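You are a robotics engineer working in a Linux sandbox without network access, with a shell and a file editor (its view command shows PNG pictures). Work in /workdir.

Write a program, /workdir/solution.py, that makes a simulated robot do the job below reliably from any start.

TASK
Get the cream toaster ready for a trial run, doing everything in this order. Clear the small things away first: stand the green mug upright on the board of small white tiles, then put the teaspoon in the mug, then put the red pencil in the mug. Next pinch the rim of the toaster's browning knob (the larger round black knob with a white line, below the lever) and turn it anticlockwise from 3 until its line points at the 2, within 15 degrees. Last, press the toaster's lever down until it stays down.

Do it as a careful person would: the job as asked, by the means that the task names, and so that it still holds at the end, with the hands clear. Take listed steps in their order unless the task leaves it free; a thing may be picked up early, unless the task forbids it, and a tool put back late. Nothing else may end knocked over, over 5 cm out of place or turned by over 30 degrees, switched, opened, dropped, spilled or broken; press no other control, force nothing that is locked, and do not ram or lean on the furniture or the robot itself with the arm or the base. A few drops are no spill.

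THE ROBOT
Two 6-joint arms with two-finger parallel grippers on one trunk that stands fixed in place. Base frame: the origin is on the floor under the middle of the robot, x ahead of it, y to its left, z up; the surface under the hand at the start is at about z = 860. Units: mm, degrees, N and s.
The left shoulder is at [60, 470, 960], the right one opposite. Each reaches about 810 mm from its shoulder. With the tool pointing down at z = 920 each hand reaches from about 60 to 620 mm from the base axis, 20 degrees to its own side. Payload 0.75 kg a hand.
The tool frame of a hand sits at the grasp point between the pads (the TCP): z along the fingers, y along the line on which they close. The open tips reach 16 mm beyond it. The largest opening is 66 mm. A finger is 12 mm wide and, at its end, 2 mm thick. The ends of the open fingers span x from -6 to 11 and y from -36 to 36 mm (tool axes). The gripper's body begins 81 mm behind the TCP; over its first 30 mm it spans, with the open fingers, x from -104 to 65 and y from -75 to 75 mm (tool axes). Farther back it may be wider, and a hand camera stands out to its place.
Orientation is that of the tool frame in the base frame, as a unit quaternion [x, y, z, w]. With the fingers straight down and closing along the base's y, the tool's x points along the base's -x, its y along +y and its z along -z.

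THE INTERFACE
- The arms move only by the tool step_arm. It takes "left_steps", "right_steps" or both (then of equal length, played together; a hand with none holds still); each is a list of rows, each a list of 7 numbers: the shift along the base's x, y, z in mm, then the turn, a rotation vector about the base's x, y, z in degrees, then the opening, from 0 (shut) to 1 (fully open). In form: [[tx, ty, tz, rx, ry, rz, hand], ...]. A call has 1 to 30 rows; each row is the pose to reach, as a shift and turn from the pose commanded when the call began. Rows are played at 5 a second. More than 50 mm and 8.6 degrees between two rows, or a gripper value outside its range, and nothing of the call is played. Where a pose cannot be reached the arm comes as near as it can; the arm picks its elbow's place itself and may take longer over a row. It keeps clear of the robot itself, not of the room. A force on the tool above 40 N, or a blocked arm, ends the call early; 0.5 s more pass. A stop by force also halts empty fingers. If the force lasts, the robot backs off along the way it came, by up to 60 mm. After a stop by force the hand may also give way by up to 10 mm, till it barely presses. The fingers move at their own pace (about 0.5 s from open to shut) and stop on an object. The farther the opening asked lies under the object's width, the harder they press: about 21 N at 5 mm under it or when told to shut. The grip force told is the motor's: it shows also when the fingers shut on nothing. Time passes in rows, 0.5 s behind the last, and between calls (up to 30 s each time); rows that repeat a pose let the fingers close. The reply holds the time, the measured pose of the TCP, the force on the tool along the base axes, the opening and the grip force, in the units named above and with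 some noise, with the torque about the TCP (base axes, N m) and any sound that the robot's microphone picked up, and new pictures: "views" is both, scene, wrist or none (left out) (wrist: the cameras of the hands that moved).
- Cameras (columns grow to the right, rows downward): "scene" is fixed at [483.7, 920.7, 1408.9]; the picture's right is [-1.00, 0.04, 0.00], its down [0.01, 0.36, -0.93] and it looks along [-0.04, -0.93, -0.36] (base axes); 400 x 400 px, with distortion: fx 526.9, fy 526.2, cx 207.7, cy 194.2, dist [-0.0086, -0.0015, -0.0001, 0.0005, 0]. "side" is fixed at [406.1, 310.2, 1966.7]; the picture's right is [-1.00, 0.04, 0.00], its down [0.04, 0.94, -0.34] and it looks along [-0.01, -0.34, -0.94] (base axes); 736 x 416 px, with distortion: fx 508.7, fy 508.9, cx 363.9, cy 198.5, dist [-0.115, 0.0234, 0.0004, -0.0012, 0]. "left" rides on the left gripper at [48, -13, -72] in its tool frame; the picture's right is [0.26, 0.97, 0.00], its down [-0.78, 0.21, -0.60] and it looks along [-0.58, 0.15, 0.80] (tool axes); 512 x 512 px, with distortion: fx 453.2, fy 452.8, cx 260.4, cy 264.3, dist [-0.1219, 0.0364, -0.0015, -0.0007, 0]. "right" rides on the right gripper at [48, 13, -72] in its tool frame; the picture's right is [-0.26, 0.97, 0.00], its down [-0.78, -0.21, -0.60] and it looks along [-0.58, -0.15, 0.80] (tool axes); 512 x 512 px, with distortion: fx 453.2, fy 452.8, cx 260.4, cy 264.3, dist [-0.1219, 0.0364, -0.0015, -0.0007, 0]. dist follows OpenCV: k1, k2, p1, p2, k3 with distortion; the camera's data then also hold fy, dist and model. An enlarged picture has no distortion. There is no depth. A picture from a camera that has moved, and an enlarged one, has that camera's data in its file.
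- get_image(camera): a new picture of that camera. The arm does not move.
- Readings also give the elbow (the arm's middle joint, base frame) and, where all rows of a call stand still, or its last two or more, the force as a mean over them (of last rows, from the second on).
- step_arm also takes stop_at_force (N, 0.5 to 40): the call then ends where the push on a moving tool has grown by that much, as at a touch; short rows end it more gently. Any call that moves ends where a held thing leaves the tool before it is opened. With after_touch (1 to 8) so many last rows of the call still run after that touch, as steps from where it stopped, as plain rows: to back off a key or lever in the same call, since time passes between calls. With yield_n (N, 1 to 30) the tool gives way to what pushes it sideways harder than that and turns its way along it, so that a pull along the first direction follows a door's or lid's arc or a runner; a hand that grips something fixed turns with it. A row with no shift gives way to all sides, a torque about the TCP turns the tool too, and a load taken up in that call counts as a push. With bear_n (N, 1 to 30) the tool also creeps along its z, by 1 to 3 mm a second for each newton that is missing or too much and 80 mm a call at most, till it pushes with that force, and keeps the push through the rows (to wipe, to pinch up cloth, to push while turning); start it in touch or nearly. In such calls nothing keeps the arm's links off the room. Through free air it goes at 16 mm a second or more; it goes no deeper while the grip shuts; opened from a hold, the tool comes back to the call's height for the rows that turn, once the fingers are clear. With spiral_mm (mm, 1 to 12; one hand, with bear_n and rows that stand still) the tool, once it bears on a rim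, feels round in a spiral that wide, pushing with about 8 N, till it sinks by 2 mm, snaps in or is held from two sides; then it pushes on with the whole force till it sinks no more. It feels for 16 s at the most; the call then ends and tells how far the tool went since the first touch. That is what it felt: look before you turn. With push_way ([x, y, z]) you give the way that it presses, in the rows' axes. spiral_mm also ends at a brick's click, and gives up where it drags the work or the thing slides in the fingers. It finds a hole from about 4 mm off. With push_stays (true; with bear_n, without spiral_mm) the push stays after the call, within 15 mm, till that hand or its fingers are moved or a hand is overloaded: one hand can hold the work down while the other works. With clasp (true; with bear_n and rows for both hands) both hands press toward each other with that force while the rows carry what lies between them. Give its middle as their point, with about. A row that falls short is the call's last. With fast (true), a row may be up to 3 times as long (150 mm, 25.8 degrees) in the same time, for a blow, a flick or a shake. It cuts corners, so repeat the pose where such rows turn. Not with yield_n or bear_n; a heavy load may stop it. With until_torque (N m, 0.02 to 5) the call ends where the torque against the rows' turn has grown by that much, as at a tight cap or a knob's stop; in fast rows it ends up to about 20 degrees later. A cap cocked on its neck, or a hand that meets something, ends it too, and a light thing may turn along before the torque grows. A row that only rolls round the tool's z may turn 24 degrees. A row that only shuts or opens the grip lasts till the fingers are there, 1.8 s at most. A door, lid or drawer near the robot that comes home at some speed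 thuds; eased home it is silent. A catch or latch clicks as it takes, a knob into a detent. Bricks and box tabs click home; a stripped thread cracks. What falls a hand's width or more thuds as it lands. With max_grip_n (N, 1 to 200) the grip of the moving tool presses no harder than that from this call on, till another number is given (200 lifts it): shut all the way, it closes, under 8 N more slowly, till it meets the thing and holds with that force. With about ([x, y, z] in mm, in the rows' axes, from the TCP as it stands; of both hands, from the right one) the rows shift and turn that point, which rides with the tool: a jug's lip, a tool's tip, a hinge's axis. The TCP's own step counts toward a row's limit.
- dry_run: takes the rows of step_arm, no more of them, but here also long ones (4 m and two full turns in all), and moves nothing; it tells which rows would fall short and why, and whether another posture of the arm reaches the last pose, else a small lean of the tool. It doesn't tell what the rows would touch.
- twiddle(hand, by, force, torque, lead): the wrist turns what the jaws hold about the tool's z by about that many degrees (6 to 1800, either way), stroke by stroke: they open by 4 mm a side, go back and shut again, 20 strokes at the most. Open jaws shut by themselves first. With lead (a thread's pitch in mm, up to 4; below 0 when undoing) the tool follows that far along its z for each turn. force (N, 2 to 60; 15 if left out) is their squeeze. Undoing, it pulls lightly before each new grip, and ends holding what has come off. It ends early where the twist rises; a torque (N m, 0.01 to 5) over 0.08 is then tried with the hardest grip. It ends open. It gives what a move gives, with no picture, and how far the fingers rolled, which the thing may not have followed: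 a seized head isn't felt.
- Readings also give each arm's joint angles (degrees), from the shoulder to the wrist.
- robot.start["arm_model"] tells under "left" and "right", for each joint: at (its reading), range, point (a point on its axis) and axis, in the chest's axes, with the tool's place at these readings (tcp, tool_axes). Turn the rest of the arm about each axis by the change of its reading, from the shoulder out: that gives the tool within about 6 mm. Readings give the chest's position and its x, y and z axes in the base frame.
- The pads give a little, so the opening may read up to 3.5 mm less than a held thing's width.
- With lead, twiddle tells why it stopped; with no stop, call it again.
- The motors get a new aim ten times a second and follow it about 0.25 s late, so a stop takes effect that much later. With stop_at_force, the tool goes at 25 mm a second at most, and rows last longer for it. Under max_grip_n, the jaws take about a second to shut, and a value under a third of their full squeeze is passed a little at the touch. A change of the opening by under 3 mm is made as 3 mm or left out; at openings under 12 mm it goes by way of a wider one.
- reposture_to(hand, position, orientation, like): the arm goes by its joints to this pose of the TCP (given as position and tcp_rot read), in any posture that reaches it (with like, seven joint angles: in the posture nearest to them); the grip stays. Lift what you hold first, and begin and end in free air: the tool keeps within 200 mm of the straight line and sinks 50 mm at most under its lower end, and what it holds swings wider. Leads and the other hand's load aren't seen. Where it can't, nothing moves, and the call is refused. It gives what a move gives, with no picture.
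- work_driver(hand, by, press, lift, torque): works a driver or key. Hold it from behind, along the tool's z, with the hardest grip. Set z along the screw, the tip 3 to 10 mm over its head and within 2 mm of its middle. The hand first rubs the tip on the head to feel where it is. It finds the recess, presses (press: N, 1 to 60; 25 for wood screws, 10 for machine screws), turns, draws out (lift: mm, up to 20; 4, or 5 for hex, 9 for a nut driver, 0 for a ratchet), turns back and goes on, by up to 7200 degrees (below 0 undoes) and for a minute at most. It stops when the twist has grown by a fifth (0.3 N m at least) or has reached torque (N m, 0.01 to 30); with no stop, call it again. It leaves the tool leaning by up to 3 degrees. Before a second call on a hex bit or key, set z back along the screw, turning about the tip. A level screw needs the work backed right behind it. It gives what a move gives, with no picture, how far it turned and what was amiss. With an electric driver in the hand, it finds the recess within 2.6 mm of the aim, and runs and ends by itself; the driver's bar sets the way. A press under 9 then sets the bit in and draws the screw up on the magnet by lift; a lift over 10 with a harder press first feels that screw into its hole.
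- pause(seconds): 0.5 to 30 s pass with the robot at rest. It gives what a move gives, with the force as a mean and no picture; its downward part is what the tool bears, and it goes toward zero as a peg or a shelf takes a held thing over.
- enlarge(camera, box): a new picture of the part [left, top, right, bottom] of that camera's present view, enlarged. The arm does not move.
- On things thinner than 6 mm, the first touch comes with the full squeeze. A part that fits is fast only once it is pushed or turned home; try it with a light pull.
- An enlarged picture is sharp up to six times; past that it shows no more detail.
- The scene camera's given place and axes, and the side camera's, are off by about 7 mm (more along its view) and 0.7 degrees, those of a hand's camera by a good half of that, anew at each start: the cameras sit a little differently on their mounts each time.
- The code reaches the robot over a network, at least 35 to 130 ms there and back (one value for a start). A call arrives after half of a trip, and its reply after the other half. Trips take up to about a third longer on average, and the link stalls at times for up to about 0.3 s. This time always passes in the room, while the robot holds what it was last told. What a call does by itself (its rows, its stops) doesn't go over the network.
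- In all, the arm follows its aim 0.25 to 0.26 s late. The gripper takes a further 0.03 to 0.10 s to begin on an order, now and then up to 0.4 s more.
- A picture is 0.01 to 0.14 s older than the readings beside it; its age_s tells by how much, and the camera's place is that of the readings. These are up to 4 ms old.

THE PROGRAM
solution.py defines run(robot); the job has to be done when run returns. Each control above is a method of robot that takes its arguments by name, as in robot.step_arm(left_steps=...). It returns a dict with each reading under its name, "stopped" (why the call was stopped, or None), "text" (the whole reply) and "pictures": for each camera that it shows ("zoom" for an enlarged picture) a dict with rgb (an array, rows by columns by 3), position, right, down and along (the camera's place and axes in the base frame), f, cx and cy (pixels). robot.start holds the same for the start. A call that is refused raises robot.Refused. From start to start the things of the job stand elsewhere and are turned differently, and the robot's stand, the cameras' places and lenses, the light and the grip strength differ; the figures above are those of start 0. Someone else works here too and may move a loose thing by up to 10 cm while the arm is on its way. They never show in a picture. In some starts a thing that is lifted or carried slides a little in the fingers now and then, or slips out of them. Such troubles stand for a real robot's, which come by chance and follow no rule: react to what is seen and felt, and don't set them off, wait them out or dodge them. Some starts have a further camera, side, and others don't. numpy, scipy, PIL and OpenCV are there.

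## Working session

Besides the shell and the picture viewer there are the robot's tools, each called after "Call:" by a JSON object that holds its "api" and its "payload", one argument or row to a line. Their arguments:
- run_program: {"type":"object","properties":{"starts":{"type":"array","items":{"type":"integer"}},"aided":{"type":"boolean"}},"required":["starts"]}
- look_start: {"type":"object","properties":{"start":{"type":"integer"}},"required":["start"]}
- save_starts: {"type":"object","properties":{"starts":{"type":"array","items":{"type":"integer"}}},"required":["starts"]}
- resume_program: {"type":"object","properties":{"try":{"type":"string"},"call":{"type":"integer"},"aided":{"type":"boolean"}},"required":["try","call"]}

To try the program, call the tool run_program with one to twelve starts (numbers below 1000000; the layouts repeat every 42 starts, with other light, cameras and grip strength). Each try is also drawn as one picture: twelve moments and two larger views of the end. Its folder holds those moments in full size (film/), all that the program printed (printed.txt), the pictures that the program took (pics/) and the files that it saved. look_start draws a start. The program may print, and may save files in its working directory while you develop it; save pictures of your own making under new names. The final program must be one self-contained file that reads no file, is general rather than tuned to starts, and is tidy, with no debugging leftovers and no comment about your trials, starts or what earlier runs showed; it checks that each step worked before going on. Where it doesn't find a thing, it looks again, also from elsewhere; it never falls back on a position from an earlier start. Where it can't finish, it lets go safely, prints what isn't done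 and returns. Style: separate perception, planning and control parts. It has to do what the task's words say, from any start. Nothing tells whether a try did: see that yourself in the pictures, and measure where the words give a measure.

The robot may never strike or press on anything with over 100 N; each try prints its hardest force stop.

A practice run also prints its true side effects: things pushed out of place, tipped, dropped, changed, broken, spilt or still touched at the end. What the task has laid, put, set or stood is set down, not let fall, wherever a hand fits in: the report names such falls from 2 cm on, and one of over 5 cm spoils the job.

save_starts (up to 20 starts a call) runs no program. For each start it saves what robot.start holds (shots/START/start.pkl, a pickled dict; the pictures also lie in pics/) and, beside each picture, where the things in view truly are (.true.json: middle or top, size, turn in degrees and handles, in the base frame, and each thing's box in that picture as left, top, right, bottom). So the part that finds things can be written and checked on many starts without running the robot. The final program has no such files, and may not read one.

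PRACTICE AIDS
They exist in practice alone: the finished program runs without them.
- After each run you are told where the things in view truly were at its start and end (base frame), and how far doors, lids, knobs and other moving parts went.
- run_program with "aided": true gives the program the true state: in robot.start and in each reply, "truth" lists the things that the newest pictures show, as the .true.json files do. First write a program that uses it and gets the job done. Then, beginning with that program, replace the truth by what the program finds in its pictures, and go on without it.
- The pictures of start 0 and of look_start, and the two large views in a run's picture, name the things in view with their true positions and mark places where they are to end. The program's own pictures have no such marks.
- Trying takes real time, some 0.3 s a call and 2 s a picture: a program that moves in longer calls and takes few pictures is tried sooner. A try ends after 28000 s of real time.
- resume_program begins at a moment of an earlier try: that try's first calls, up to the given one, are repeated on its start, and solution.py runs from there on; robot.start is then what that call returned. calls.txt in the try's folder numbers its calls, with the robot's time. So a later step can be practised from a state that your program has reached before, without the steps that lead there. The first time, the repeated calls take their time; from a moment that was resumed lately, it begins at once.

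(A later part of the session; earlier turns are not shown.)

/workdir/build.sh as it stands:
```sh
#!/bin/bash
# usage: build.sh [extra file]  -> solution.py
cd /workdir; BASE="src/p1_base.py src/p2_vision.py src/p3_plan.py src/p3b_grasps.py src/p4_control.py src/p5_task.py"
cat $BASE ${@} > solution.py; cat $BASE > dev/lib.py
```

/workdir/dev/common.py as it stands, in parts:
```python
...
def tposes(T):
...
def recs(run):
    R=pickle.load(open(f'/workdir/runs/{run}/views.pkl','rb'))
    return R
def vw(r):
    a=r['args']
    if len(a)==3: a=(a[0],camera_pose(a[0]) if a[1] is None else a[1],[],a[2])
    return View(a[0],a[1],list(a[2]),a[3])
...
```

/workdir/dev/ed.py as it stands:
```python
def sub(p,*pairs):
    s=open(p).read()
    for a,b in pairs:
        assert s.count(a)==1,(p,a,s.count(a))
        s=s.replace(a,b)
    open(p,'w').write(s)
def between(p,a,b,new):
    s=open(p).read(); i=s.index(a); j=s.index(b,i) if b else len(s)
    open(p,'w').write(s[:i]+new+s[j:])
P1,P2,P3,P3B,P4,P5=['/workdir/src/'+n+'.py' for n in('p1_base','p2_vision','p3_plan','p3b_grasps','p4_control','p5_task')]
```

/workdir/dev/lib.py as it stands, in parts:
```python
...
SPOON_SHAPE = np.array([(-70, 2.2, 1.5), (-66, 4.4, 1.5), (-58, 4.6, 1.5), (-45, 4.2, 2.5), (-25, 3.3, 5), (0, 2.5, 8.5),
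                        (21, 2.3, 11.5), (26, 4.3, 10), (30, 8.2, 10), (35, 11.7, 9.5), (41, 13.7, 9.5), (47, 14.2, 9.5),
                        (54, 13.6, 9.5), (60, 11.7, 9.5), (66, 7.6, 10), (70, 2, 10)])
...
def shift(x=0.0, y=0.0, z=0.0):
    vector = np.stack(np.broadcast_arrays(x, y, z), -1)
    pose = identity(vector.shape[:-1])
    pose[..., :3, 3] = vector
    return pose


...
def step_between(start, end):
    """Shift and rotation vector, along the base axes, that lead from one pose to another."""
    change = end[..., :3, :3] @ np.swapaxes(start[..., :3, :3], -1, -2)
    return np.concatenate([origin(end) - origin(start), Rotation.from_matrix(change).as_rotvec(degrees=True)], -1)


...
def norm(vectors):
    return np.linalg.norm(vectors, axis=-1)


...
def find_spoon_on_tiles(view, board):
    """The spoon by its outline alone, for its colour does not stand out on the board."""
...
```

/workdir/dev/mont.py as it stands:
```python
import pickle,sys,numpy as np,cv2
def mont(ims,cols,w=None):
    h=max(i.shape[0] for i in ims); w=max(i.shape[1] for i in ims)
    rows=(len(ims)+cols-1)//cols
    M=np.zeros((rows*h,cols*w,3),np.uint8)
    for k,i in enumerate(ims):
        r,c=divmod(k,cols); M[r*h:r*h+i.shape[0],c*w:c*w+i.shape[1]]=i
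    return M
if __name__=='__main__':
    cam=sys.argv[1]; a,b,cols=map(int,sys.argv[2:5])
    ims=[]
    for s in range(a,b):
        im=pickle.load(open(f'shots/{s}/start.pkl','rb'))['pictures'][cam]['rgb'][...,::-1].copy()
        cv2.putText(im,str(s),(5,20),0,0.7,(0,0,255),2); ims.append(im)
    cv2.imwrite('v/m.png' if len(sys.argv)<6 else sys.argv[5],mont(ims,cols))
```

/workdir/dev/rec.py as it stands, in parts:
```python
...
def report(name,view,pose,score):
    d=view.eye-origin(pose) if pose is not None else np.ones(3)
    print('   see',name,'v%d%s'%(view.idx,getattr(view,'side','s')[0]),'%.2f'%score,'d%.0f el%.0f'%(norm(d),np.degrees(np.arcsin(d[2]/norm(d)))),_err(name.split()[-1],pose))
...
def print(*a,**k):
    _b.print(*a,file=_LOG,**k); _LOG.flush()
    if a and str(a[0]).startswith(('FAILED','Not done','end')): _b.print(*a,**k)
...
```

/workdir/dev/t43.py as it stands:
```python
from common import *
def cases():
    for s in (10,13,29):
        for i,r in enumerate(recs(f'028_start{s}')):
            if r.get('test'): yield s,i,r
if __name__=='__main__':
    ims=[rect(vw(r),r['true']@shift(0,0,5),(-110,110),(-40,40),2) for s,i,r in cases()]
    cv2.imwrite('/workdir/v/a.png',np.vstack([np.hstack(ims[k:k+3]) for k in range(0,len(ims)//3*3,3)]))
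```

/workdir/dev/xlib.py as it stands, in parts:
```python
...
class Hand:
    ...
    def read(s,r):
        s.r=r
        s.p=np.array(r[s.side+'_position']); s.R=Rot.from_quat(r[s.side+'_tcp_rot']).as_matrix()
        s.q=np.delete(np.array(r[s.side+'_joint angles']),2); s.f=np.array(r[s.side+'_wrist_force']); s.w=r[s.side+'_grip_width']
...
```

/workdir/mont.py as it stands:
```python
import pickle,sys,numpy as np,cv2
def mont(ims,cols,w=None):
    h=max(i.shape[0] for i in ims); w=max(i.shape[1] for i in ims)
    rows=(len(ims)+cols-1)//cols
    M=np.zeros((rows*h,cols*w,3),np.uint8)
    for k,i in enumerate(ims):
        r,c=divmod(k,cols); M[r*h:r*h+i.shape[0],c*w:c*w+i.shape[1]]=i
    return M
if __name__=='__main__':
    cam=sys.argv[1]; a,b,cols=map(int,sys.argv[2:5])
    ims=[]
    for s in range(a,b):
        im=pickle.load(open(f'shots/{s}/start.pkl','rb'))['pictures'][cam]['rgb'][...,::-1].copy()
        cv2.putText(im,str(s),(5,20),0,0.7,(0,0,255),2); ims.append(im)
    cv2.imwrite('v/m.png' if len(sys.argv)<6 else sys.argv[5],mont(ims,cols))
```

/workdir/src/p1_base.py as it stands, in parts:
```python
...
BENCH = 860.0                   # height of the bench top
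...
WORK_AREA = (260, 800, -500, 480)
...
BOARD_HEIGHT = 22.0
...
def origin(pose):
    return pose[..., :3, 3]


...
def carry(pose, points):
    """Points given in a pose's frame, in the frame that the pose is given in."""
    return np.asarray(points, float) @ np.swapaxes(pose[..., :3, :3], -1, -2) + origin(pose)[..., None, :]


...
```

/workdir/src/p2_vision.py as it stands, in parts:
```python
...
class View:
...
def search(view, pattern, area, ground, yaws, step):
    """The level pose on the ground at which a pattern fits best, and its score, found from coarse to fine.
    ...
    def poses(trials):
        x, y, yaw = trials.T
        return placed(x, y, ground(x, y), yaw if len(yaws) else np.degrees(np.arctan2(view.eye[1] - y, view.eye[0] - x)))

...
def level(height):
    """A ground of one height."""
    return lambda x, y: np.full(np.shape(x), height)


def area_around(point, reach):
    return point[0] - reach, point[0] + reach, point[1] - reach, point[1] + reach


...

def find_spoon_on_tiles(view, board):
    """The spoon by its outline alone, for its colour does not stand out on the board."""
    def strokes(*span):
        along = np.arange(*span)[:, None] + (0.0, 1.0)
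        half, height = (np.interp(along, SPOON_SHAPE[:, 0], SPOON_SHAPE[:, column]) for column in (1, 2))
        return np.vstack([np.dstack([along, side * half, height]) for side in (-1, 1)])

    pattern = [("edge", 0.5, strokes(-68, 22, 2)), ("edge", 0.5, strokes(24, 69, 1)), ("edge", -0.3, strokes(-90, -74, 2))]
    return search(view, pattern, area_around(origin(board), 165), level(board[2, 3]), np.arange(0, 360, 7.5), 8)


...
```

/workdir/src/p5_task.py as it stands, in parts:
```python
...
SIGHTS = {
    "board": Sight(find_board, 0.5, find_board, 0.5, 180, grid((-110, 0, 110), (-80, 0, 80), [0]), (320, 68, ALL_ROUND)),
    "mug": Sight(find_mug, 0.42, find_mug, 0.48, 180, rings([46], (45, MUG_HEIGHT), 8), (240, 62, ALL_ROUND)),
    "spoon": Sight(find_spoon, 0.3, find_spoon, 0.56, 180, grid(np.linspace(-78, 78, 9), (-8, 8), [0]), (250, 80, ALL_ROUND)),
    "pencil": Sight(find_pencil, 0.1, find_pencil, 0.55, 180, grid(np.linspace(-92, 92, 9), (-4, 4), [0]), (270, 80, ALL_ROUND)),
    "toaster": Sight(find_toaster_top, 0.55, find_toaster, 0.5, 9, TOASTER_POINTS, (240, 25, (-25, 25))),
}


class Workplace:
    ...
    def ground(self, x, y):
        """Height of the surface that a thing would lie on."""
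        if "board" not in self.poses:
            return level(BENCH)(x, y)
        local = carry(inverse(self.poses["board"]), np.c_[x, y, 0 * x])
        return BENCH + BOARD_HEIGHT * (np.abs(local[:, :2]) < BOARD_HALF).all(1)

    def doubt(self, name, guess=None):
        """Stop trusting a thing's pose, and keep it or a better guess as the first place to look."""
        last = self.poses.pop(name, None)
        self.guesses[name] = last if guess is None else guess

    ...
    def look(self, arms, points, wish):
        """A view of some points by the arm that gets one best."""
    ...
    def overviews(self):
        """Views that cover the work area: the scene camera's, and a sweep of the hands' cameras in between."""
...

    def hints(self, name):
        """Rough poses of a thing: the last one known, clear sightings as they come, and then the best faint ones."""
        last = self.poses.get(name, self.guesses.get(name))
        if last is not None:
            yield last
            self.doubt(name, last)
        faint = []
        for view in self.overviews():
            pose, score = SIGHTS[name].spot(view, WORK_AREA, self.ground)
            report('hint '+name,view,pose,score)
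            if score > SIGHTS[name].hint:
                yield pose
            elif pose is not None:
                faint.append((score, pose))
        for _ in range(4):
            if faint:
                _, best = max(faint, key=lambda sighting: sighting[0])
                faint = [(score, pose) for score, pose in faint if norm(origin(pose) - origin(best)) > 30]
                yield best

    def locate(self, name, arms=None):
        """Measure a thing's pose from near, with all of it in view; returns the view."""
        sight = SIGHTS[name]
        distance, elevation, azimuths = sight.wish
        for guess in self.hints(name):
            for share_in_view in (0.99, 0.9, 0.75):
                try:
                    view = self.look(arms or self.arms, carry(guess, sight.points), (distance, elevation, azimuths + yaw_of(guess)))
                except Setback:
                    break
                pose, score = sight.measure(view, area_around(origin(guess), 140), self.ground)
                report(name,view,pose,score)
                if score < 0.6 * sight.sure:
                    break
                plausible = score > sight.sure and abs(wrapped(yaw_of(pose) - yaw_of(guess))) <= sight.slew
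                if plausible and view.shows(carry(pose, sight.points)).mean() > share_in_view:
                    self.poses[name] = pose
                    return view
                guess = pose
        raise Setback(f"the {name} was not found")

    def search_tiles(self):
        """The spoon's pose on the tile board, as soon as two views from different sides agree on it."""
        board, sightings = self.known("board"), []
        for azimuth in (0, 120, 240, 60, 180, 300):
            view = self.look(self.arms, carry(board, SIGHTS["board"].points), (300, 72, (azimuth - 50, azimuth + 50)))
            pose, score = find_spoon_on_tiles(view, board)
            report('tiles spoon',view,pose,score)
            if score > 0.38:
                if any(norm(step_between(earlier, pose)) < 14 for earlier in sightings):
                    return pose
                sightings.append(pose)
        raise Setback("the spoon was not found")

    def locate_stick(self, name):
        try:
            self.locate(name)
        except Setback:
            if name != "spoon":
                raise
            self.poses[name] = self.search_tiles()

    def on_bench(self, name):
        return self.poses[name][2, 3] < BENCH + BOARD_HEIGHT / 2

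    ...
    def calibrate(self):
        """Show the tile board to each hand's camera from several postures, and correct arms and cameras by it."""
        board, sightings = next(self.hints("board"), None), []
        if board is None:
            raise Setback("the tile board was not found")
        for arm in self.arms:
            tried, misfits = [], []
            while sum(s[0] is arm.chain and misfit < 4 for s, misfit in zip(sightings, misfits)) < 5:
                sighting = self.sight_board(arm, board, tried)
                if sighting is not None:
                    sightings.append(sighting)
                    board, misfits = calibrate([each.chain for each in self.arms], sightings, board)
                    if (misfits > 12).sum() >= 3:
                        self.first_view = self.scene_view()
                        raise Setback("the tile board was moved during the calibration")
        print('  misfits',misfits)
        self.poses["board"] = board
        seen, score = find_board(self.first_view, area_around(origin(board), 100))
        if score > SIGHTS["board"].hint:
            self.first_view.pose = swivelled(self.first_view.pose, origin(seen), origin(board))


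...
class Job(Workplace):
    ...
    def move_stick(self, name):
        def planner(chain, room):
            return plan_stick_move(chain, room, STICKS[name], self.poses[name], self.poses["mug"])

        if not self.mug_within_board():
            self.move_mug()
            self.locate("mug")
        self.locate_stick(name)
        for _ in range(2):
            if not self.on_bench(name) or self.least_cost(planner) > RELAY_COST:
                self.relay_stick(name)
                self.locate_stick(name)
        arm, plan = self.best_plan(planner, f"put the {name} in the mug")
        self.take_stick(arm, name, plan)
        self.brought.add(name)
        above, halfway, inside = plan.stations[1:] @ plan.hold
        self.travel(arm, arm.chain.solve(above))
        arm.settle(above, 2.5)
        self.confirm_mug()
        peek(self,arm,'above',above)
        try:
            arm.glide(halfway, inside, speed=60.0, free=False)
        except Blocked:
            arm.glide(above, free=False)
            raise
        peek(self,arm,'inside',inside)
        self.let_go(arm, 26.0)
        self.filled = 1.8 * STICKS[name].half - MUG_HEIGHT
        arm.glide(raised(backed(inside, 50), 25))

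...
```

Call:
{"api": "run_program", "payload": {
  "starts": [4,10,13,29,17,22],
  "aided": true
}}

```text
start 4: the program ran to its end; ended at 624 s after 271 calls; force stops 0; side effects: none; picture: runs/029_start4/film.png
truly, at the start (base frame, mm): mug middle [604.0, 103.0, 907.0], turned -111.0 degrees; tile sample board middle [420.0, 236.0, 871.0], turned -90.0 degrees; teaspoon middle [366.0, -41.0, 867.0], turned 27.0 degrees; pencil middle [361.0, -242.0, 864.0], turned -164.0 degrees; toaster browning dial middle [552.0, -94.0, 898.0], turned to 100.0 degrees (shut 0.0, open 250.0); toaster lever middle [661.0, -64.0, 986.0], slid to -0.0 (shut 0.0, open 76.0); toaster cancel button middle [555.0, -34.0, 898.0], slid to -0.0 (shut 0.0, open 2.0)
truly, at the end (base frame, mm): mug middle [399.0, 237.0, 930.0], turned 178.0 degrees; tile sample board middle [420.0, 236.0, 871.0], turned -90.0 degrees; teaspoon middle [438.0, 248.0, 955.0], turned -163.0 degrees; pencil middle [421.0, 217.0, 962.0], turned -59.0 degrees; toaster browning dial middle [552.0, -94.0, 898.0], turned to 100.0 degrees (shut 0.0, open 250.0); toaster lever middle [661.0, -64.0, 986.0], slid to -0.0 (shut 0.0, open 76.0); marked panel middle [420.0, 526.0, 875.0], turned -90.0 degrees; MDF panel middle [420.0, 816.0, 875.0], turned -90.0 degrees
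truly, parts that move: toaster browning dial turns from 0 (shut) to 250 (open) degrees: 100 at the start, 100 to 100 on the way, 100 at the end; toaster lever slides from 0 (shut) to 76 (open) mm: -0 at the start, -0 to -0 on the way, -0 at the end; toaster cancel button slides from 0 (shut) to 2 (open) mm: -0 at the start, -0 to -0 on the way, -0 at the end; vacuum lifter plunger slides from 0 (shut) to 20 (open) mm: -0 at the start, -0 to -0 on the way, -0 at the end; vacuum release button slides from 0 (shut) to 4 (open) mm: -0 at the start, -0 to -0 on the way, -0 at the end
end 271 624.3

start 10: the program ran to its end; ended at 582 s after 259 calls; force stops 0; side effects: none; picture: runs/029_start10/film.png
truly, at the start (base frame, mm): mug middle [627.0, 145.0, 907.0], turned -4.0 degrees; tile sample board middle [420.0, 302.0, 871.0], turned -90.0 degrees; teaspoon middle [328.0, 54.0, 867.0], turned -36.0 degrees; pencil middle [417.0, -76.0, 864.0], turned 29.0 degrees; toaster browning dial middle [552.0, -28.0, 898.0], turned to 100.0 degrees (shut 0.0, open 250.0); toaster lever middle [661.0, 2.0, 986.0], slid to -0.0 (shut 0.0, open 76.0); marked panel middle [420.0, 592.0, 875.0], turned -90.0 degrees; MDF panel middle [420.0, 882.0, 875.0], turned -90.0 degrees
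truly, at the end (base frame, mm): mug middle [431.0, 279.0, 930.0], turned -51.0 degrees; tile sample board middle [420.0, 302.0, 871.0], turned -90.0 degrees; teaspoon middle [421.0, 269.0, 955.0], turned 100.0 degrees; pencil middle [427.0, 276.0, 961.0], turned -74.0 degrees; toaster browning dial middle [552.0, -28.0, 898.0], turned to 100.0 degrees (shut 0.0, open 250.0); toaster lever middle [661.0, 2.0, 986.0], slid to -0.0 (shut 0.0, open 76.0); marked panel middle [420.0, 592.0, 875.0], turned -90.0 degrees
truly, parts that move: toaster browning dial turns from 0 (shut) to 250 (open) degrees: 100 at the start, 100 to 100 on the way, 100 at the end; toaster lever slides from 0 (shut) to 76 (open) mm: -0 at the start, -0 to -0 on the way, -0 at the end; toaster cancel button slides from 0 (shut) to 2 (open) mm: -0 at the start, -0 to -0 on the way, -0 at the end; vacuum lifter plunger slides from 0 (shut) to 20 (open) mm: -0 at the start, -0 to -0 on the way, -0 at the end; vacuum release button slides from 0 (shut) to 4 (open) mm: -0 at the start, -0 to -0 on the way, -0 at the end
end 259 581.6

start 13: the program ran to its end; ended at 1156 s after 448 calls; force stops 0; side effects: none; picture: runs/029_start13/film.png
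truly, at the start (base frame, mm): mug middle [559.0, 97.0, 907.0], turned -163.0 degrees; tile sample board middle [378.0, 241.0, 871.0], turned -87.0 degrees; teaspoon middle [339.0, -12.0, 867.0], turned -145.0 degrees; pencil middle [416.0, -235.0, 864.0], turned 145.0 degrees; toaster browning dial middle [552.0, -92.0, 898.0], turned to 100.0 degrees (shut 0.0, open 250.0); toaster lever middle [661.0, -62.0, 986.0], slid to -0.0 (shut 0.0, open 76.0); toaster cancel button middle [555.0, -32.0, 898.0], slid to -0.0 (shut 0.0, open 2.0)
truly, at the end (base frame, mm): mug middle [363.0, 254.0, 930.0], turned 132.0 degrees; tile sample board middle [378.0, 241.0, 871.0], turned -87.0 degrees; teaspoon middle [380.0, 224.0, 951.0], turned 95.0 degrees; pencil middle [364.0, 224.0, 961.0], turned -109.0 degrees; toaster browning dial middle [552.0, -92.0, 898.0], turned to 100.0 degrees (shut 0.0, open 250.0); toaster lever middle [661.0, -62.0, 986.0], slid to -0.0 (shut 0.0, open 76.0); marked panel middle [420.0, 528.0, 875.0], turned -90.0 degrees; MDF panel middle [420.0, 818.0, 875.0], turned -90.0 degrees
truly, parts that move: toaster browning dial turns from 0 (shut) to 250 (open) degrees: 100 at the start, 100 to 100 on the way, 100 at the end; toaster lever slides from 0 (shut) to 76 (open) mm: -0 at the start, -0 to -0 on the way, -0 at the end; toaster cancel button slides from 0 (shut) to 2 (open) mm: -0 at the start, -0 to -0 on the way, -0 at the end; vacuum lifter plunger slides from 0 (shut) to 20 (open) mm: -0 at the start, -0 to -0 on the way, -0 at the end; vacuum release button slides from 0 (shut) to 4 (open) mm: -0 at the start, -0 to -0 on the way, -0 at the end
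end 448 1156.4

start 29: the program ran to its end; ended at 584 s after 240 calls; force stops 0; side effects: none; picture: runs/029_start29/film.png
truly, at the start (base frame, mm): mug middle [650.0, 203.0, 907.0], turned -162.0 degrees; tile sample board middle [379.0, 347.0, 871.0], turned -5.0 degrees; teaspoon middle [389.0, 102.0, 867.0], turned 168.0 degrees; pencil middle [429.0, -86.0, 864.0], turned -129.0 degrees; toaster browning dial middle [552.0, -8.0, 898.0], turned to 100.0 degrees (shut 0.0, open 250.0); toaster lever middle [661.0, 22.0, 986.0], slid to -0.0 (shut 0.0, open 76.0)
truly, at the end (base frame, mm): mug middle [365.0, 360.0, 930.0], turned 130.0 degrees; tile sample board middle [379.0, 347.0, 871.0], turned -5.0 degrees; teaspoon middle [377.0, 324.0, 954.0], turned 104.0 degrees; pencil middle [396.0, 347.0, 961.0], turned 156.0 degrees; toaster browning dial middle [552.0, -8.0, 898.0], turned to 100.0 degrees (shut 0.0, open 250.0); toaster lever middle [661.0, 22.0, 986.0], slid to -0.0 (shut 0.0, open 76.0); marked panel middle [420.0, 612.0, 875.0], turned -90.0 degrees
truly, parts that move: toaster browning dial turns from 0 (shut) to 250 (open) degrees: 100 at the start, 100 to 100 on the way, 100 at the end; toaster lever slides from 0 (shut) to 76 (open) mm: -0 at the start, -0 to -0 on the way, -0 at the end; toaster cancel button slides from 0 (shut) to 2 (open) mm: -0 at the start, -0 to -0 on the way, -0 at the end; vacuum lifter plunger slides from 0 (shut) to 20 (open) mm: -0 at the start, -0 to -0 on the way, -0 at the end; vacuum release button slides from 0 (shut) to 4 (open) mm: -0 at the start, -0 to -0 on the way, -0 at the end
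end 240 583.8

start 17: the program ran to its end; ended at 1237 s after 488 calls; force stops 0; side effects: none; picture: runs/029_start17/film.png
truly, at the start (base frame, mm): mug middle [610.0, 110.0, 907.0], turned 28.0 degrees; tile sample board middle [384.0, 250.0, 871.0], turned -90.0 degrees; teaspoon middle [328.0, 33.0, 867.0], turned 59.0 degrees; pencil middle [481.0, -182.0, 864.0], turned 15.0 degrees; toaster browning dial middle [515.0, -80.0, 898.0], turned to 100.0 degrees (shut 0.0, open 250.0); toaster lever middle [625.0, -50.0, 986.0], slid to -0.0 (shut 0.0, open 76.0); marked panel middle [384.0, 540.0, 875.0], turned -90.0 degrees; MDF panel middle [384.0, 830.0, 875.0], turned -90.0 degrees
truly, at the end (base frame, mm): mug middle [408.0, 246.0, 930.0], turned -11.0 degrees; tile sample board middle [389.0, 251.0, 871.0], turned -92.0 degrees; teaspoon middle [491.0, 167.0, 880.0], turned 4.0 degrees; pencil middle [481.0, -182.0, 864.0], turned 15.0 degrees; toaster browning dial middle [515.0, -80.0, 898.0], turned to 100.0 degrees (shut 0.0, open 250.0); toaster lever middle [625.0, -50.0, 986.0], slid to -0.0 (shut 0.0, open 76.0); marked panel middle [384.0, 540.0, 875.0], turned -90.0 degrees
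truly, parts that move: toaster browning dial turns from 0 (shut) to 250 (open) degrees: 100 at the start, 100 to 100 on the way, 100 at the end; toaster lever slides from 0 (shut) to 76 (open) mm: -0 at the start, -0 to -0 on the way, -0 at the end; toaster cancel button slides from 0 (shut) to 2 (open) mm: -0 at the start, -0 to -0 on the way, -0 at the end; vacuum lifter plunger slides from 0 (shut) to 20 (open) mm: -0 at the start, -0 to -0 on the way, -0 at the end; vacuum release button slides from 0 (shut) to 4 (open) mm: -0 at the start, -0 to -0 on the way, -0 at the end
FAILED
end 488 1236.9

start 22: the program ran to its end; ended at 701 s after 310 calls; force stops 0; side effects: none; picture: runs/029_start22/film.png
truly, at the start (base frame, mm): mug middle [643.0, 125.0, 907.0], turned -146.0 degrees; tile sample board middle [401.0, 289.0, 871.0], turned 10.0 degrees; teaspoon middle [444.0, 7.0, 867.0], turned 103.0 degrees; pencil middle [405.0, -221.0, 864.0], turned -152.0 degrees; toaster browning dial middle [552.0, -69.0, 898.0], turned to 100.0 degrees (shut 0.0, open 250.0); toaster lever middle [661.0, -39.0, 986.0], slid to -0.0 (shut 0.0, open 76.0); toaster cancel button middle [555.0, -9.0, 898.0], slid to -0.0 (shut 0.0, open 2.0)
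truly, at the end (base frame, mm): mug middle [386.0, 295.0, 930.0], turned 142.0 degrees; tile sample board middle [401.0, 289.0, 871.0], turned 10.0 degrees; teaspoon middle [420.0, 294.0, 954.0], turned -163.0 degrees; pencil middle [416.0, 275.0, 960.0], turned 150.0 degrees; toaster browning dial middle [552.0, -69.0, 898.0], turned to 100.0 degrees (shut 0.0, open 250.0); toaster lever middle [661.0, -39.0, 986.0], slid to -0.0 (shut 0.0, open 76.0); marked panel middle [420.0, 551.0, 875.0], turned -90.0 degrees; MDF panel middle [420.0, 841.0, 875.0], turned -90.0 degrees
truly, parts that move: toaster browning dial turns from 0 (shut) to 250 (open) degrees: 100 at the start, 100 to 100 on the way, 100 at the end; toaster lever slides from 0 (shut) to 76 (open) mm: -0 at the start, -0 to -0 on the way, -0 at the end; toaster cancel button slides from 0 (shut) to 2 (open) mm: -0 at the start, -0 to -0 on the way, -0 at the end; vacuum lifter plunger slides from 0 (shut) to 20 (open) mm: -0 at the start, -0 to -0 on the way, -0 at the end; vacuum release button slides from 0 (shut) to 4 (open) mm: -0 at the start, -0 to -0 on the way, -0 at the end
end 310 700.9
```

```bash
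cd /workdir; for s in 13 17; do echo "##### $s"; sed -n '/dropped spoon/,$p' runs/029_start$s/log.txt | grep -v -E "feel|eased|see (hint )?spoon v[0-9]+. 0.[0-4]|inside" | cut -c1-230 | head -48; done; for s in 4 10 29 22; do echo "## $s"; grep -E "dropped|tiles|Setback|SB|plan|MOVED" runs/029_start$s/log.txt | sed -n '3,$p' | cut -c1-200; done
```

```text
##### 13
== dropped spoon {'name': 'teaspoon', 'centre': [388.0, 165.0, 890.0], 'size': [140.0, 29.0, 14.0], 'yaw': 153.0, 'tilt': 0, 'foot_top_z': [882.0, 897.0], 'handles': [[405.0, 156.0, 889.0]], 'n': 79} [-80.   -5.8 -22. ]
   see hint spoon v0s 0.62 d1008 el35 [ -47.9 -171.5    0.    64.2]
   MOVED paint brush [620.0, 730.0, 868.0] [710.0, 730.0, 868.0] calls 120 121 tilt 0 hands [718.7, 475.7, 1029.2] [245.0, -608.0, 1182.3]
   MOVED paint brush [710.0, 730.0, 868.0] [620.0, 730.0, 868.0] calls 121 121 tilt 0 hands [718.7, 475.7, 1029.2] [245.0, -608.0, 1182.3]
   MOVED paint brush [620.0, 730.0, 868.0] [710.0, 730.0, 868.0] calls 121 122 tilt 0 hands None None
   MOVED paint brush [710.0, 730.0, 868.0] [620.0, 730.0, 868.0] calls 122 122 tilt 0 hands None None
   MOVED paint brush [620.0, 730.0, 868.0] [710.0, 730.0, 868.0] calls 122 123 tilt 0 hands None None
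   MOVED paint brush [710.0, 730.0, 868.0] [620.0, 730.0, 868.0] calls 123 123 tilt 0 hands None None
   MOVED paint brush [620.0, 730.0, 868.0] [710.0, 730.0, 868.0] calls 130 130 tilt 0 hands [658.4, 349.9, 1027.7] [243.9, -607.5, 1184.0]
   MOVED paint brush [710.0, 730.0, 868.0] [620.0, 730.0, 868.0] calls 130 131 tilt 0 hands None None
   MOVED paint brush [620.0, 730.0, 868.0] [710.0, 730.0, 868.0] calls 131 131 tilt 0 hands None None
   see tiles spoon v44l 0.66 d317 el65 [ 2.9  2.4 22.   0.3]
   see tiles spoon v45l 0.44 d400 el43 [  12.1  241.6   22.  -169.5]
   see tiles spoon v46l 0.40 d302 el68 [ -38.1  117.7   22.  -174.4]
   see tiles spoon v47l 0.59 d313 el89 [ 1.2  3.6 22.   0.4]
  plan shift the spoon left 83 tilt 10 lean 0 [  41.   33.   72.    2.   84. -166.]
  plan shift the spoon left 83 tilt 10 lean 0 [  41.   33.   72.    2.   84. -166.]
  width 6.6
   !! call 152 step_arm stopped in row 11 (left hand): the held thing left the tool; the commanded  []
   SLIP spoon [422.3, 118.7, 961.9] [('mug', [362.0, 254.0, 930.0], 0), ('teaspoon', [423.0, 133.0, 890.0], 18), ('pencil', [416.0, -235.0, 864.0], 0)]
Setback: the left arm reports: stopped in row 11 (left hand): the held thing left the tool; the commanded pose is now the measured one.
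   see hint spoon v0s 0.62 d1008 el35 [ -82.9 -139.5    0.    33.2]
   MOVED paint brush [710.0, 730.0, 868.0] [620.0, 730.0, 868.0] calls 131 202 tilt 0 hands [393.4, 489.1, 1160.5] [245.8, -606.4, 1181.1]
   see tiles spoon v74l 0.55 d337 el58 [ 0.7  3.2 22.  -1.6]
   see tiles spoon v75l 0.47 d404 el43 [-17.5 274.7  22.  159.8]
   see tiles spoon v76l 0.40 d280 el88 [ 43.6 158.   22.   88. ]
   see tiles spoon v77l 0.41 d366 el59 [-35.6 223.5  22.    3.1]
   see tiles spoon v78l 0.45 d295 el80 [-30.1  75.2  22.    0.8]
   see tiles spoon v79l 0.47 d349 el68 [-52.1 116.2  22.  -37.6]
Setback: the spoon was not found.
   see hint spoon v0s 0.62 d1008 el35 [ -82.9 -139.5    0.    33.2]
   MOVED paint brush [620.0, 730.0, 868.0] [710.0, 730.0, 868.0] calls 262 273 tilt 0 hands [734.2, 465.9, 1029.2] [243.1, -607.2, 1182.8]
   MOVED paint brush [710.0, 730.0, 868.0] [620.0, 730.0, 868.0] calls 273 273 tilt 0 hands [734.2, 465.9, 1029.2] [243.1, -607.2, 1182.8]
   MOVED paint brush [620.0, 730.0, 868.0] [710.0, 730.0, 868.0] calls 273 274 tilt 0 hands None None
   MOVED paint brush [710.0, 730.0, 868.0] [620.0, 730.0, 868.0] calls 274 274 tilt 0 hands None None
   see tiles spoon v107l 0.56 d338 el58 [ 0.   3.  22.  -1.4]
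   see tiles spoon v108l 0.46 d401 el43 [-17.6 274.7  22.  159.5]
   see tiles spoon v109l 0.40 d300 el68 [-71.8 149.2  22.  154.6]
   see tiles spoon v110l 0.41 d365 el58 [-35.9 223.5  22.    2.7]
   see tiles spoon v111l 0.51 d329 el63 [ -94.4   -3.9   22.  -179.2]
   see tiles spoon v112l 0.46 d347 el69 [-51.4 116.4  22.  -37.5]
Setback: the spoon was not found.
   see hint spoon v0s 0.62 d1008 el35 [ -82.9 -139.5    0.    33.2]
   MOVED paint brush [620.0, 730.0, 868.0] [710.0, 730.0, 868.0] calls 328 329 tilt 0 hands [713.9, 511.9, 1017.7] [245.5, -607.1, 1187.6]
   MOVED paint brush [710.0, 730.0, 868.0] [620.0, 730.0, 868.0] calls 329 329 tilt 0 hands [713.9, 511.9, 1017.7] [245.5, -607.1, 1187.6]
   MOVED paint brush [620.0, 730.0, 868.0] [710.0, 730.0, 868.0] calls 329 330 tilt 0 hands None None
   MOVED paint brush [710.0, 730.0, 868.0] [620.0, 730.0, 868.0] calls 330 330 tilt 0 hands None None
   MOVED paint brush [620.0, 730.0, 868.0] [710.0, 730.0, 868.0] calls 330 331 tilt 0 hands None None
##### 17
== dropped spoon {'name': 'teaspoon', 'centre': [491.0, 168.0, 880.0], 'size': [140.0, 29.0, 14.0], 'yaw': 3.0, 'tilt': 16, 'foot_top_z': [854.0, 906.0], 'handles': [[472.0, 167.0, 884.0]], 'n': 76} [ -82.3 -110.9  -22. ]
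   see hint spoon v21l 0.56 d550 el40 [ -22.7 -565.5    0.   170.4]
   see spoon v25r 0.54 d274 el61 [-303.  -299.9    0.    81.1]
   see hint spoon v42l 0.53 d391 el43 [ -1.2 -14.9   0.   14.7]
   see tiles spoon v55l 0.41 d369 el60 [-21.    4.4  22.    7.5]
   see tiles spoon v56l 0.43 d294 el78 [-20.3 117.3  22.  -95.3]
   see tiles spoon v57l 0.43 d286 el88 [-18.5 120.1  22.  -91.9]
  plan shift the spoon left 66 tilt 20 lean 0 [ 12.  19.  98.  23.  60. -88.]
  plan shift the spoon left 69 tilt 20 lean 0 [ 12.  19.  98.  23.  60. -88.]
  width 0.0
Setback: the fingers did not get hold of the spoon.
   see hint spoon v78l 0.53 d394 el42 [ -1.1 -14.9   0.   15.1]
   see spoon v90l 0.56 d408 el55 [ 131.3 -140.     0.     1.1]
   see tiles spoon v91l 0.41 d367 el60 [-20.7   4.5  22.    7.3]
   see tiles spoon v92l 0.45 d293 el77 [-16.9 123.7  22.  -95.5]
   see tiles spoon v93l 0.41 d284 el88 [-14.  123.8  22.  -92.8]
  plan shift the spoon left 66 tilt 20 lean 0 [ 11.  19.  98.  23.  61. -88.]
  plan shift the spoon left 69 tilt 20 lean 0 [ 11.  19.  98.  23.  61. -88.]
  width 0.0
Setback: the fingers did not get hold of the spoon.
   see hint spoon v112l 0.53 d393 el43 [  0.1 -14.6   0.   15.1]
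   see hint spoon v117l 0.50 d369 el73 [-3.  -4.3  0.   4. ]
   see spoon v123l 0.50 d346 el83 [-4.4 -1.   0.   0.6]
   see tiles spoon v130l 0.39 d368 el53 [-116.7  -25.3   22.     0.4]
   see tiles spoon v131l 0.37 d295 el77 [-12.8 123.4  22.  -96.3]
   see tiles spoon v132l 0.41 d285 el87 [-13.8 124.6  22.  -96.7]
   see tiles spoon v133l 0.44 d363 el56 [ -81.6  193.9   22.  -179.7]
   see tiles spoon v134l 0.48 d307 el70 [-11.1   3.4  22.    6.3]
   see tiles spoon v135l 0.35 d336 el59 [-96.2 -25.6  22.    6.6]
Setback: the spoon was not found.
   see hint spoon v152l 0.53 d395 el43 [  0.1 -14.3   0.   15.3]
   see hint spoon v156l 0.50 d374 el73 [-2.1 -4.7  0.   4.4]
   see tiles spoon v169l 0.34 d362 el54 [-127.7  -23.1   22.     5.3]
   see tiles spoon v170l 0.40 d303 el74 [-117.7   46.8   22.     8. ]
   see tiles spoon v171l 0.45 d345 el55 [-190.9   35.9   22.    77.3]
   see tiles spoon v172l 0.42 d364 el55 [-124.2  194.    22.   -12.9]
   see tiles spoon v173l 0.51 d313 el70 [-6.   2.6 22.   4.7]
   see tiles spoon v174l 0.34 d340 el59 [-95.3 -26.   22.    7.5]
Setback: the spoon was not found.
   see hint spoon v193l 0.53 d392 el43 [  0.1 -15.    0.   15.4]
   see tiles spoon v206l 0.38 d361 el53 [-126.8  -25.4   22.     0.7]
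   see tiles spoon v207l 0.40 d297 el77 [-13.6 123.2  22.  -96.4]
   see tiles spoon v208l 0.45 d347 el56 [-190.6   35.7   22.    76.7]
   see tiles spoon v209l 0.43 d358 el55 [ -84.   193.9   22.  -179.6]
   see tiles spoon v210l 0.52 d312 el70 [-5.7  2.5 22.   4.8]
   see tiles spoon v211l 0.38 d336 el60 [-22.9 125.3  22.  -94.9]
Setback: the spoon was not found.
FAILED
## 4
== dropped spoon {'name': 'teaspoon', 'centre': [375.0, 163.0, 889.0], 'size': [140.0, 29.0, 14.0], 'yaw': 21.0, 'tilt': 13, 'foot_top_z': [879.0, 900.0], 'handles': [[357.0, 156.0, 889.0]], 'n': 85} 
   see tiles spoon v50l 0.55 d334 el55 [-2.8  1.  22.   1. ]
   see tiles spoon v51l 0.56 d305 el78 [-2.4  1.5 22.   1.9]
  plan shift the spoon left 64 tilt 20 lean 0 [ 57.  17. 101. -23.  60.  91.]
  plan shift the spoon left 64 tilt 20 lean 0 [ 57.  17. 101. -23.  60.  91.]
  plan put the spoon in the mug left 23 tilt 20 lean 0 [ 47.  36.  74.   6.  51. -16.]
  plan take right 6 tilt 0 lean 0 [  39.    9.  116.    0.   55. -157.]
SB no place
== dropped pencil {'name': 'pencil', 'centre': [361.0, -241.0, 864.0], 'size': [172.0, 8.0, 8.0], 'yaw': -164.0, 'tilt': 0, 'foot_top_z': [860.0, 868.0], 'n': 219} [-478.5   59.2  -22. ]
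  plan shift the pencil right 46 tilt 0 lean 0 [ 36.  17. 103.  -0.  59.  20.]
  plan shift the pencil right 46 tilt 0 lean 0 [ 36.  17. 103.  -0.  59.  20.]
  plan put the pencil in the mug left 28 tilt 20 lean 0 [ 52.  41.  65.  14.  59. -44.]
## 10
== dropped spoon {'name': 'teaspoon', 'centre': [356.0, 344.0, 887.0], 'size': [140.0, 29.0, 14.0], 'yaw': 1.0, 'tilt': 15, 'foot_top_z': [873.0, 901.0], 'handles': [[337.0, 343.0, 886.0]], 'n': 71} [
   see tiles spoon v52l 0.60 d319 el88 [ 5.2 -3.2 22.  -0.6]
   see tiles spoon v53l 0.36 d307 el76 [ 34.6 -87.6  22.  -26.9]
   see tiles spoon v54l 0.50 d298 el75 [ 5.  -3.4 22.  -1.1]
  plan shift the spoon left 76 tilt 20 lean 0 [ 32. -11. 137. -17.  38.  44.]
  plan shift the spoon left 76 tilt 20 lean 0 [ 32. -11. 137. -17.  38.  44.]
  plan put the spoon in the mug left 27 tilt 20 lean 0 [ 44.  37.  73. -19.  61.  64.]
  plan take right 7 tilt 10 lean 0 [50. 30. 82. -4. 58. 23.]
SB no place
== dropped pencil {'name': 'pencil', 'centre': [417.0, -74.0, 864.0], 'size': [172.0, 8.0, 8.0], 'yaw': 29.0, 'tilt': 0, 'foot_top_z': [860.0, 868.0], 'n': 209} [-373.4    4.7  -22. ]
  plan shift the pencil right 46 tilt 10 lean 0 [50. 31. 82. -4. 58. 23.]
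  plan shift the pencil right 46 tilt 10 lean 0 [50. 31. 82. -4. 58. 23.]
  plan put the pencil in the mug left 27 tilt 20 lean 0 [ 45.  34.  78.  17.  55. -53.]
## 29
== dropped spoon {'name': 'teaspoon', 'centre': [468.0, 341.0, 890.0], 'size': [140.0, 29.0, 14.0], 'yaw': 57.0, 'tilt': 13, 'foot_top_z': [879.0, 900.0], 'handles': [[457.0, 325.0, 890.0]], 'n': 74} 
   see tiles spoon v47l 0.44 d382 el60 [-3.8 -5.2 22.   4.8]
   see tiles spoon v48l 0.56 d296 el71 [-0.6 -1.  22.  -1.8]
  plan shift the spoon left 77 tilt 10 lean 0 [  12.   22.   92.   10.   70. -116.]
  plan shift the spoon left 77 tilt 10 lean 0 [  12.   22.   92.   10.   70. -116.]
  plan put the spoon in the mug left 27 tilt 20 lean 0 [ 43.  41.  64. -20.  78. 102.]
  plan take right 7 tilt 0 lean 0 [46. 35. 74.  0. 71. -5.]
   MOVED pencil [429.0, -86.0, 864.0] [397.0, -31.0, 864.0] calls 184 185 tilt 54 hands [245.5, 606.3, 1189.6] [410.3, -112.2, 936.5]
SB the pencil is no longer where it was
== dropped pencil {'name': 'pencil', 'centre': [397.0, -31.0, 864.0], 'size': [172.0, 8.0, 8.0], 'yaw': -131.0, 'tilt': 54, 'foot_top_z': [858.0, 869.0], 'n': 190} [-48.5 373.7 -22. ]
  plan shift the pencil right 51 tilt 20 lean 0 [53. 27. 90. -2. 43.  4.]
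  plan shift the pencil right 51 tilt 20 lean 0 [53. 27. 90. -2. 43.  4.]
  plan put the pencil in the mug left 28 tilt 20 lean 0 [ 43.  24.  94.  19.  50. -59.]
## 22
  plan carry the mug left 36 tilt 36 lean 0 [26. 37. 61. -7. 46. 12.]
  plan take left 19 tilt 30 lean 0 [ 46.  42.  66.  20.  47. -41.]
== dropped spoon {'name': 'teaspoon', 'centre': [453.0, 361.0, 890.0], 'size': [140.0, 29.0, 14.0], 'yaw': 173.0, 'tilt': 13, 'foot_top_z': [879.0, 900.0], 'handles': [[472.0, 359.0, 890.0]], 'n': 93}
   see tiles spoon v46l 0.61 d369 el58 [-4.2  4.8 22.   2.9]
   see tiles spoon v47l 0.42 d330 el60 [-17.4   6.   22.    3.8]
  plan shift the spoon left 71 tilt 10 lean 0 [14. 24. 88.  2. 77. 10.]
  plan shift the spoon left 71 tilt 10 lean 0 [14. 24. 88.  2. 77. 10.]
  plan put the spoon in the mug left 24 tilt 20 lean 0 [ 49.  37.  72. -21.  68.  85.]
  plan take right 6 tilt 0 lean 0 [ 36.  18. 103.  -0.  60.   7.]
SB no place
== dropped pencil {'name': 'pencil', 'centre': [406.0, -222.0, 864.0], 'size': [172.0, 8.0, 8.0], 'yaw': -151.0, 'tilt': 0, 'foot_top_z': [860.0, 868.0], 'n': 223} [ -92.3 -506.6  -22. ]
  plan shift the pencil right 46 tilt 0 lean 0 [ 36.  17. 104.  -0.  59.   7.]
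  plan shift the pencil right 46 tilt 0 lean 0 [ 36.  17. 104.  -0.  59.   7.]
Setback: the right arm reports: stopped in row 13 (right hand): the held thing left the tool; the commanded pose is now the measured one.
  plan put the pencil in the mug left 34 tilt 30 lean 0 [ 50.  40.  69.  26.  51. -56.]
Setback: the left arm reports: stopped in row 8 (left hand): the held thing left the tool; the commanded pose is now the measured one.
  plan put the pencil in the mug left 29 tilt 20 lean 0 [ 51.  43.  61.  15.  62. -47.]
Setback: the left arm reports: stopped in row 5 (left hand): the held thing left the tool; the commanded pose is now the measured one.
  plan put the pencil in the mug left 28 tilt 20 lean 0 [ 50.  40.  67.  14.  58. -44.]
```

```bash
cd /workdir/dev; cat > t48.py <<'E'
from common import *
import lib,os
from t43 import cases
def data():
    D=[]
    for s in (4,10,13,17,29,22):
        k=0
        for i,r in enumerate(recs(f'029_start{s}')):
            if 'search_tiles' in r['by'] and (k:=k+1)<=10:
                P=tposes(r['truth']); D.append((f'{s}:{i}',r,shift(z=22)@P['spoon'],P['board']))
    D+=[(f'b{s}:{i}',r,r['true'],r['known']['board']) for s,i,r in cases() if i<=28][::2]
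    return D
def strokes(*span,sides=(-1,1)):
    along = np.arange(*span)[:, None] + (0.0, 1.0)
    half, height = (np.interp(along, SPOON_SHAPE[:, 0], SPOON_SHAPE[:, column]) for column in (1, 2))
    return np.vstack([np.dstack([along, side * half, height]) for side in sides])
base=lib.scores
def run(mode):
    H,B,E=strokes(-68,22,2),strokes(24,69,1),strokes(-90,-74,2)
    def sc(view,pattern,poses,blur=0,count=None):
        f=lambda p,c=1: base(view,[('edge',1,p)],poses,blur,count and count//c)
        if mode=='add': return .5*f(H)+.5*f(B)-.3*f(E)
        if mode=='add65': return .35*f(H)+.65*f(B)-.2*f(E)
        if mode=='min': return np.minimum(f(H),f(B))
        if mode=='geo': return np.sqrt(np.maximum(f(H),0)*np.maximum(f(B),0))-.2*f(E)
        if mode=='geo3': return np.cbrt(np.maximum(f(H),0)*np.maximum(f(strokes(24,69,1,sides=[1]),2),0)*np.maximum(f(strokes(24,69,1,sides=[-1]),2),0))
    lib.scores=sc; hit=[];miss=[]
    for n,r,T,Bd in data():
        p,q=find_spoon_on_tiles(vw(r),Bd); d=step_between(T,p)
        (hit if norm(d[:2])<24 and abs(d[5])<10 else miss).append(int(100*q))
    print(mode,'hit',sorted(hit),'\n   miss',sorted(miss),flush=True)
for m in sys.argv[1:]: run(m)
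E
(python t48.py add geo > o1.txt & python t48.py add65 geo3 > o2.txt; wait); cat o1.txt o2.txt
```

```text
add hit [40, 41, 41, 43, 45, 45, 50, 52, 53, 54, 55, 55, 55, 55, 56, 58, 59, 60, 62, 66, 71] 
   miss [34, 35, 37, 38, 39, 39, 40, 40, 40, 41, 42, 43, 44, 44, 45, 47, 47]
geo hit [40, 40, 42, 43, 45, 49, 52, 52, 52, 53, 54, 55, 55, 55, 57, 59, 59, 61, 65, 70] 
   miss [26, 34, 34, 34, 35, 35, 37, 37, 38, 39, 39, 40, 42, 44, 44, 44, 46, 51]
add65 hit [39, 41, 42, 45, 50, 51, 52, 52, 52, 54, 54, 57, 57, 58, 59, 60, 64, 68] 
   miss [28, 34, 36, 36, 36, 37, 37, 39, 39, 40, 40, 40, 41, 42, 42, 43, 44, 46, 51, 52]
geo3 hit [39, 41, 41, 42, 45, 45, 47, 48, 49, 49, 49, 51, 53, 57, 57, 58, 61, 64, 68] 
   miss [28, 29, 29, 32, 32, 32, 34, 34, 35, 35, 36, 37, 37, 40, 42, 45, 47, 49, 51]
```

```bash
cd /workdir/dev; cat > e3.py <<'E'
from ed import *
sub(P2,('def find_spoon_on_tiles(view, board):','def find_spoon_on_tiles(view, area, ground):'),
('''    return search(view, pattern, area_around(origin(board), 165), level(board[2, 3]), np.arange(0, 360, 7.5), 8)
''','''    pose, score = search(view, pattern, area, level(BENCH + BOARD_HEIGHT), np.arange(0, 360, 7.5), 8)
    on_tiles = pose is not None and ground(*carry(pose, SPOON_SHAPE).T[:2]).max() > BENCH
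    return (pose, score) if on_tiles else (None, 0.0)
'''))
between(P5,'    def search_tiles(self):','    def on_bench(','')
s=open(P5).read().replace('self.locate_stick(name)','self.locate(name)'); open(P5,'w').write(s)
between(P5,'    def hints(self, name):','            for share_in_view in','''    def hints_on_tiles(self):
        board = self.poses["board"]
        for azimuth in (0, 120, 240, 60):
            with suppress(Setback):
                view = self.look(self.arms, carry(board, SIGHTS["board"].points), (300, 72, (azimuth - 50, azimuth + 50)))
                pose, score = ON_TILES.spot(view, area_around(origin(board), 165), self.ground)
                report('tiles spoon',view,pose,score)
                if score > ON_TILES.hint:
                    yield pose, ON_TILES

    def hints(self, name):
        """Rough poses of a thing, each with the sight that is to confirm it.

        First comes the last one known, then clear sightings as they are made, and then the best faint ones.
        """
        sight, last = SIGHTS[name], self.poses.get(name, self.guesses.get(name))
        if last is not None:
            yield last, sight
            self.doubt(name, last)
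            if name == "spoon":
                yield from self.hints_on_tiles()
        faint = []
        for view in self.overviews():
            pose, score = sight.spot(view, WORK_AREA, self.ground)
            report('hint '+name,view,pose,score)
            if score > sight.hint:
                yield pose, sight
            elif pose is not None:
                faint.append((score, pose))
        for _ in range(4):
            if faint:
                _, best = max(faint, key=lambda sighting: sighting[0])
                faint = [(score, pose) for score, pose in faint if norm(origin(pose) - origin(best)) > 30]
                yield best, sight

    def locate(self, name, arms=None):
        """Measure a thing's pose from near, with all of it in view; returns the view."""
        for guess, sight in self.hints(name):
            distance, elevation, azimuths = sight.wish
''')
sub(P5,('''(240, 25, (-25, 25))),
}
''','''(240, 25, (-25, 25))),
}
ON_TILES = SIGHTS["spoon"]._replace(spot=find_spoon_on_tiles, hint=0.38, measure=find_spoon_on_tiles, sure=0.48)
'''),
('''        board, sightings = next(self.hints("board"), None), []
''','''        board, sightings = next((pose for pose, _ in self.hints("board")), None), []
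'''))
E
python e3.py; cd ..; sed -i 's/for name in (.spoon.,.pencil.):/for name in ("spoon",):/' dev/x12.py; ./build.sh dev/rec.py dev/x12.py; sed -n '/def hints_on_tiles/,/def sight_board/p' src/p5_task.py | tail -32
```

```text
                yield best, sight

    def locate(self, name, arms=None):
        """Measure a thing's pose from near, with all of it in view; returns the view."""
        for guess, sight in self.hints(name):
            distance, elevation, azimuths = sight.wish
            for share_in_view in (0.99, 0.9, 0.75):
                try:
                    view = self.look(arms or self.arms, carry(guess, sight.points), (distance, elevation, azimuths + yaw_of(guess)))
                except Setback:
                    break
                pose, score = sight.measure(view, area_around(origin(guess), 140), self.ground)
                report(name,view,pose,score)
                if score < 0.6 * sight.sure:
                    break
                plausible = score > sight.sure and abs(wrapped(yaw_of(pose) - yaw_of(guess))) <= sight.slew
                if plausible and view.shows(carry(pose, sight.points)).mean() > share_in_view:
                    self.poses[name] = pose
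                    return view
                guess = pose
        raise Setback(f"the {name} was not found")

    def on_bench(self, name):
        return self.poses[name][2, 3] < BENCH + BOARD_HEIGHT / 2

    def known(self, name):
        """A thing's pose, looked for only if it is in doubt."""
        if name not in self.poses:
            self.locate(name)
        return self.poses[name]

    def sight_board(self, arm, board, tried):
```

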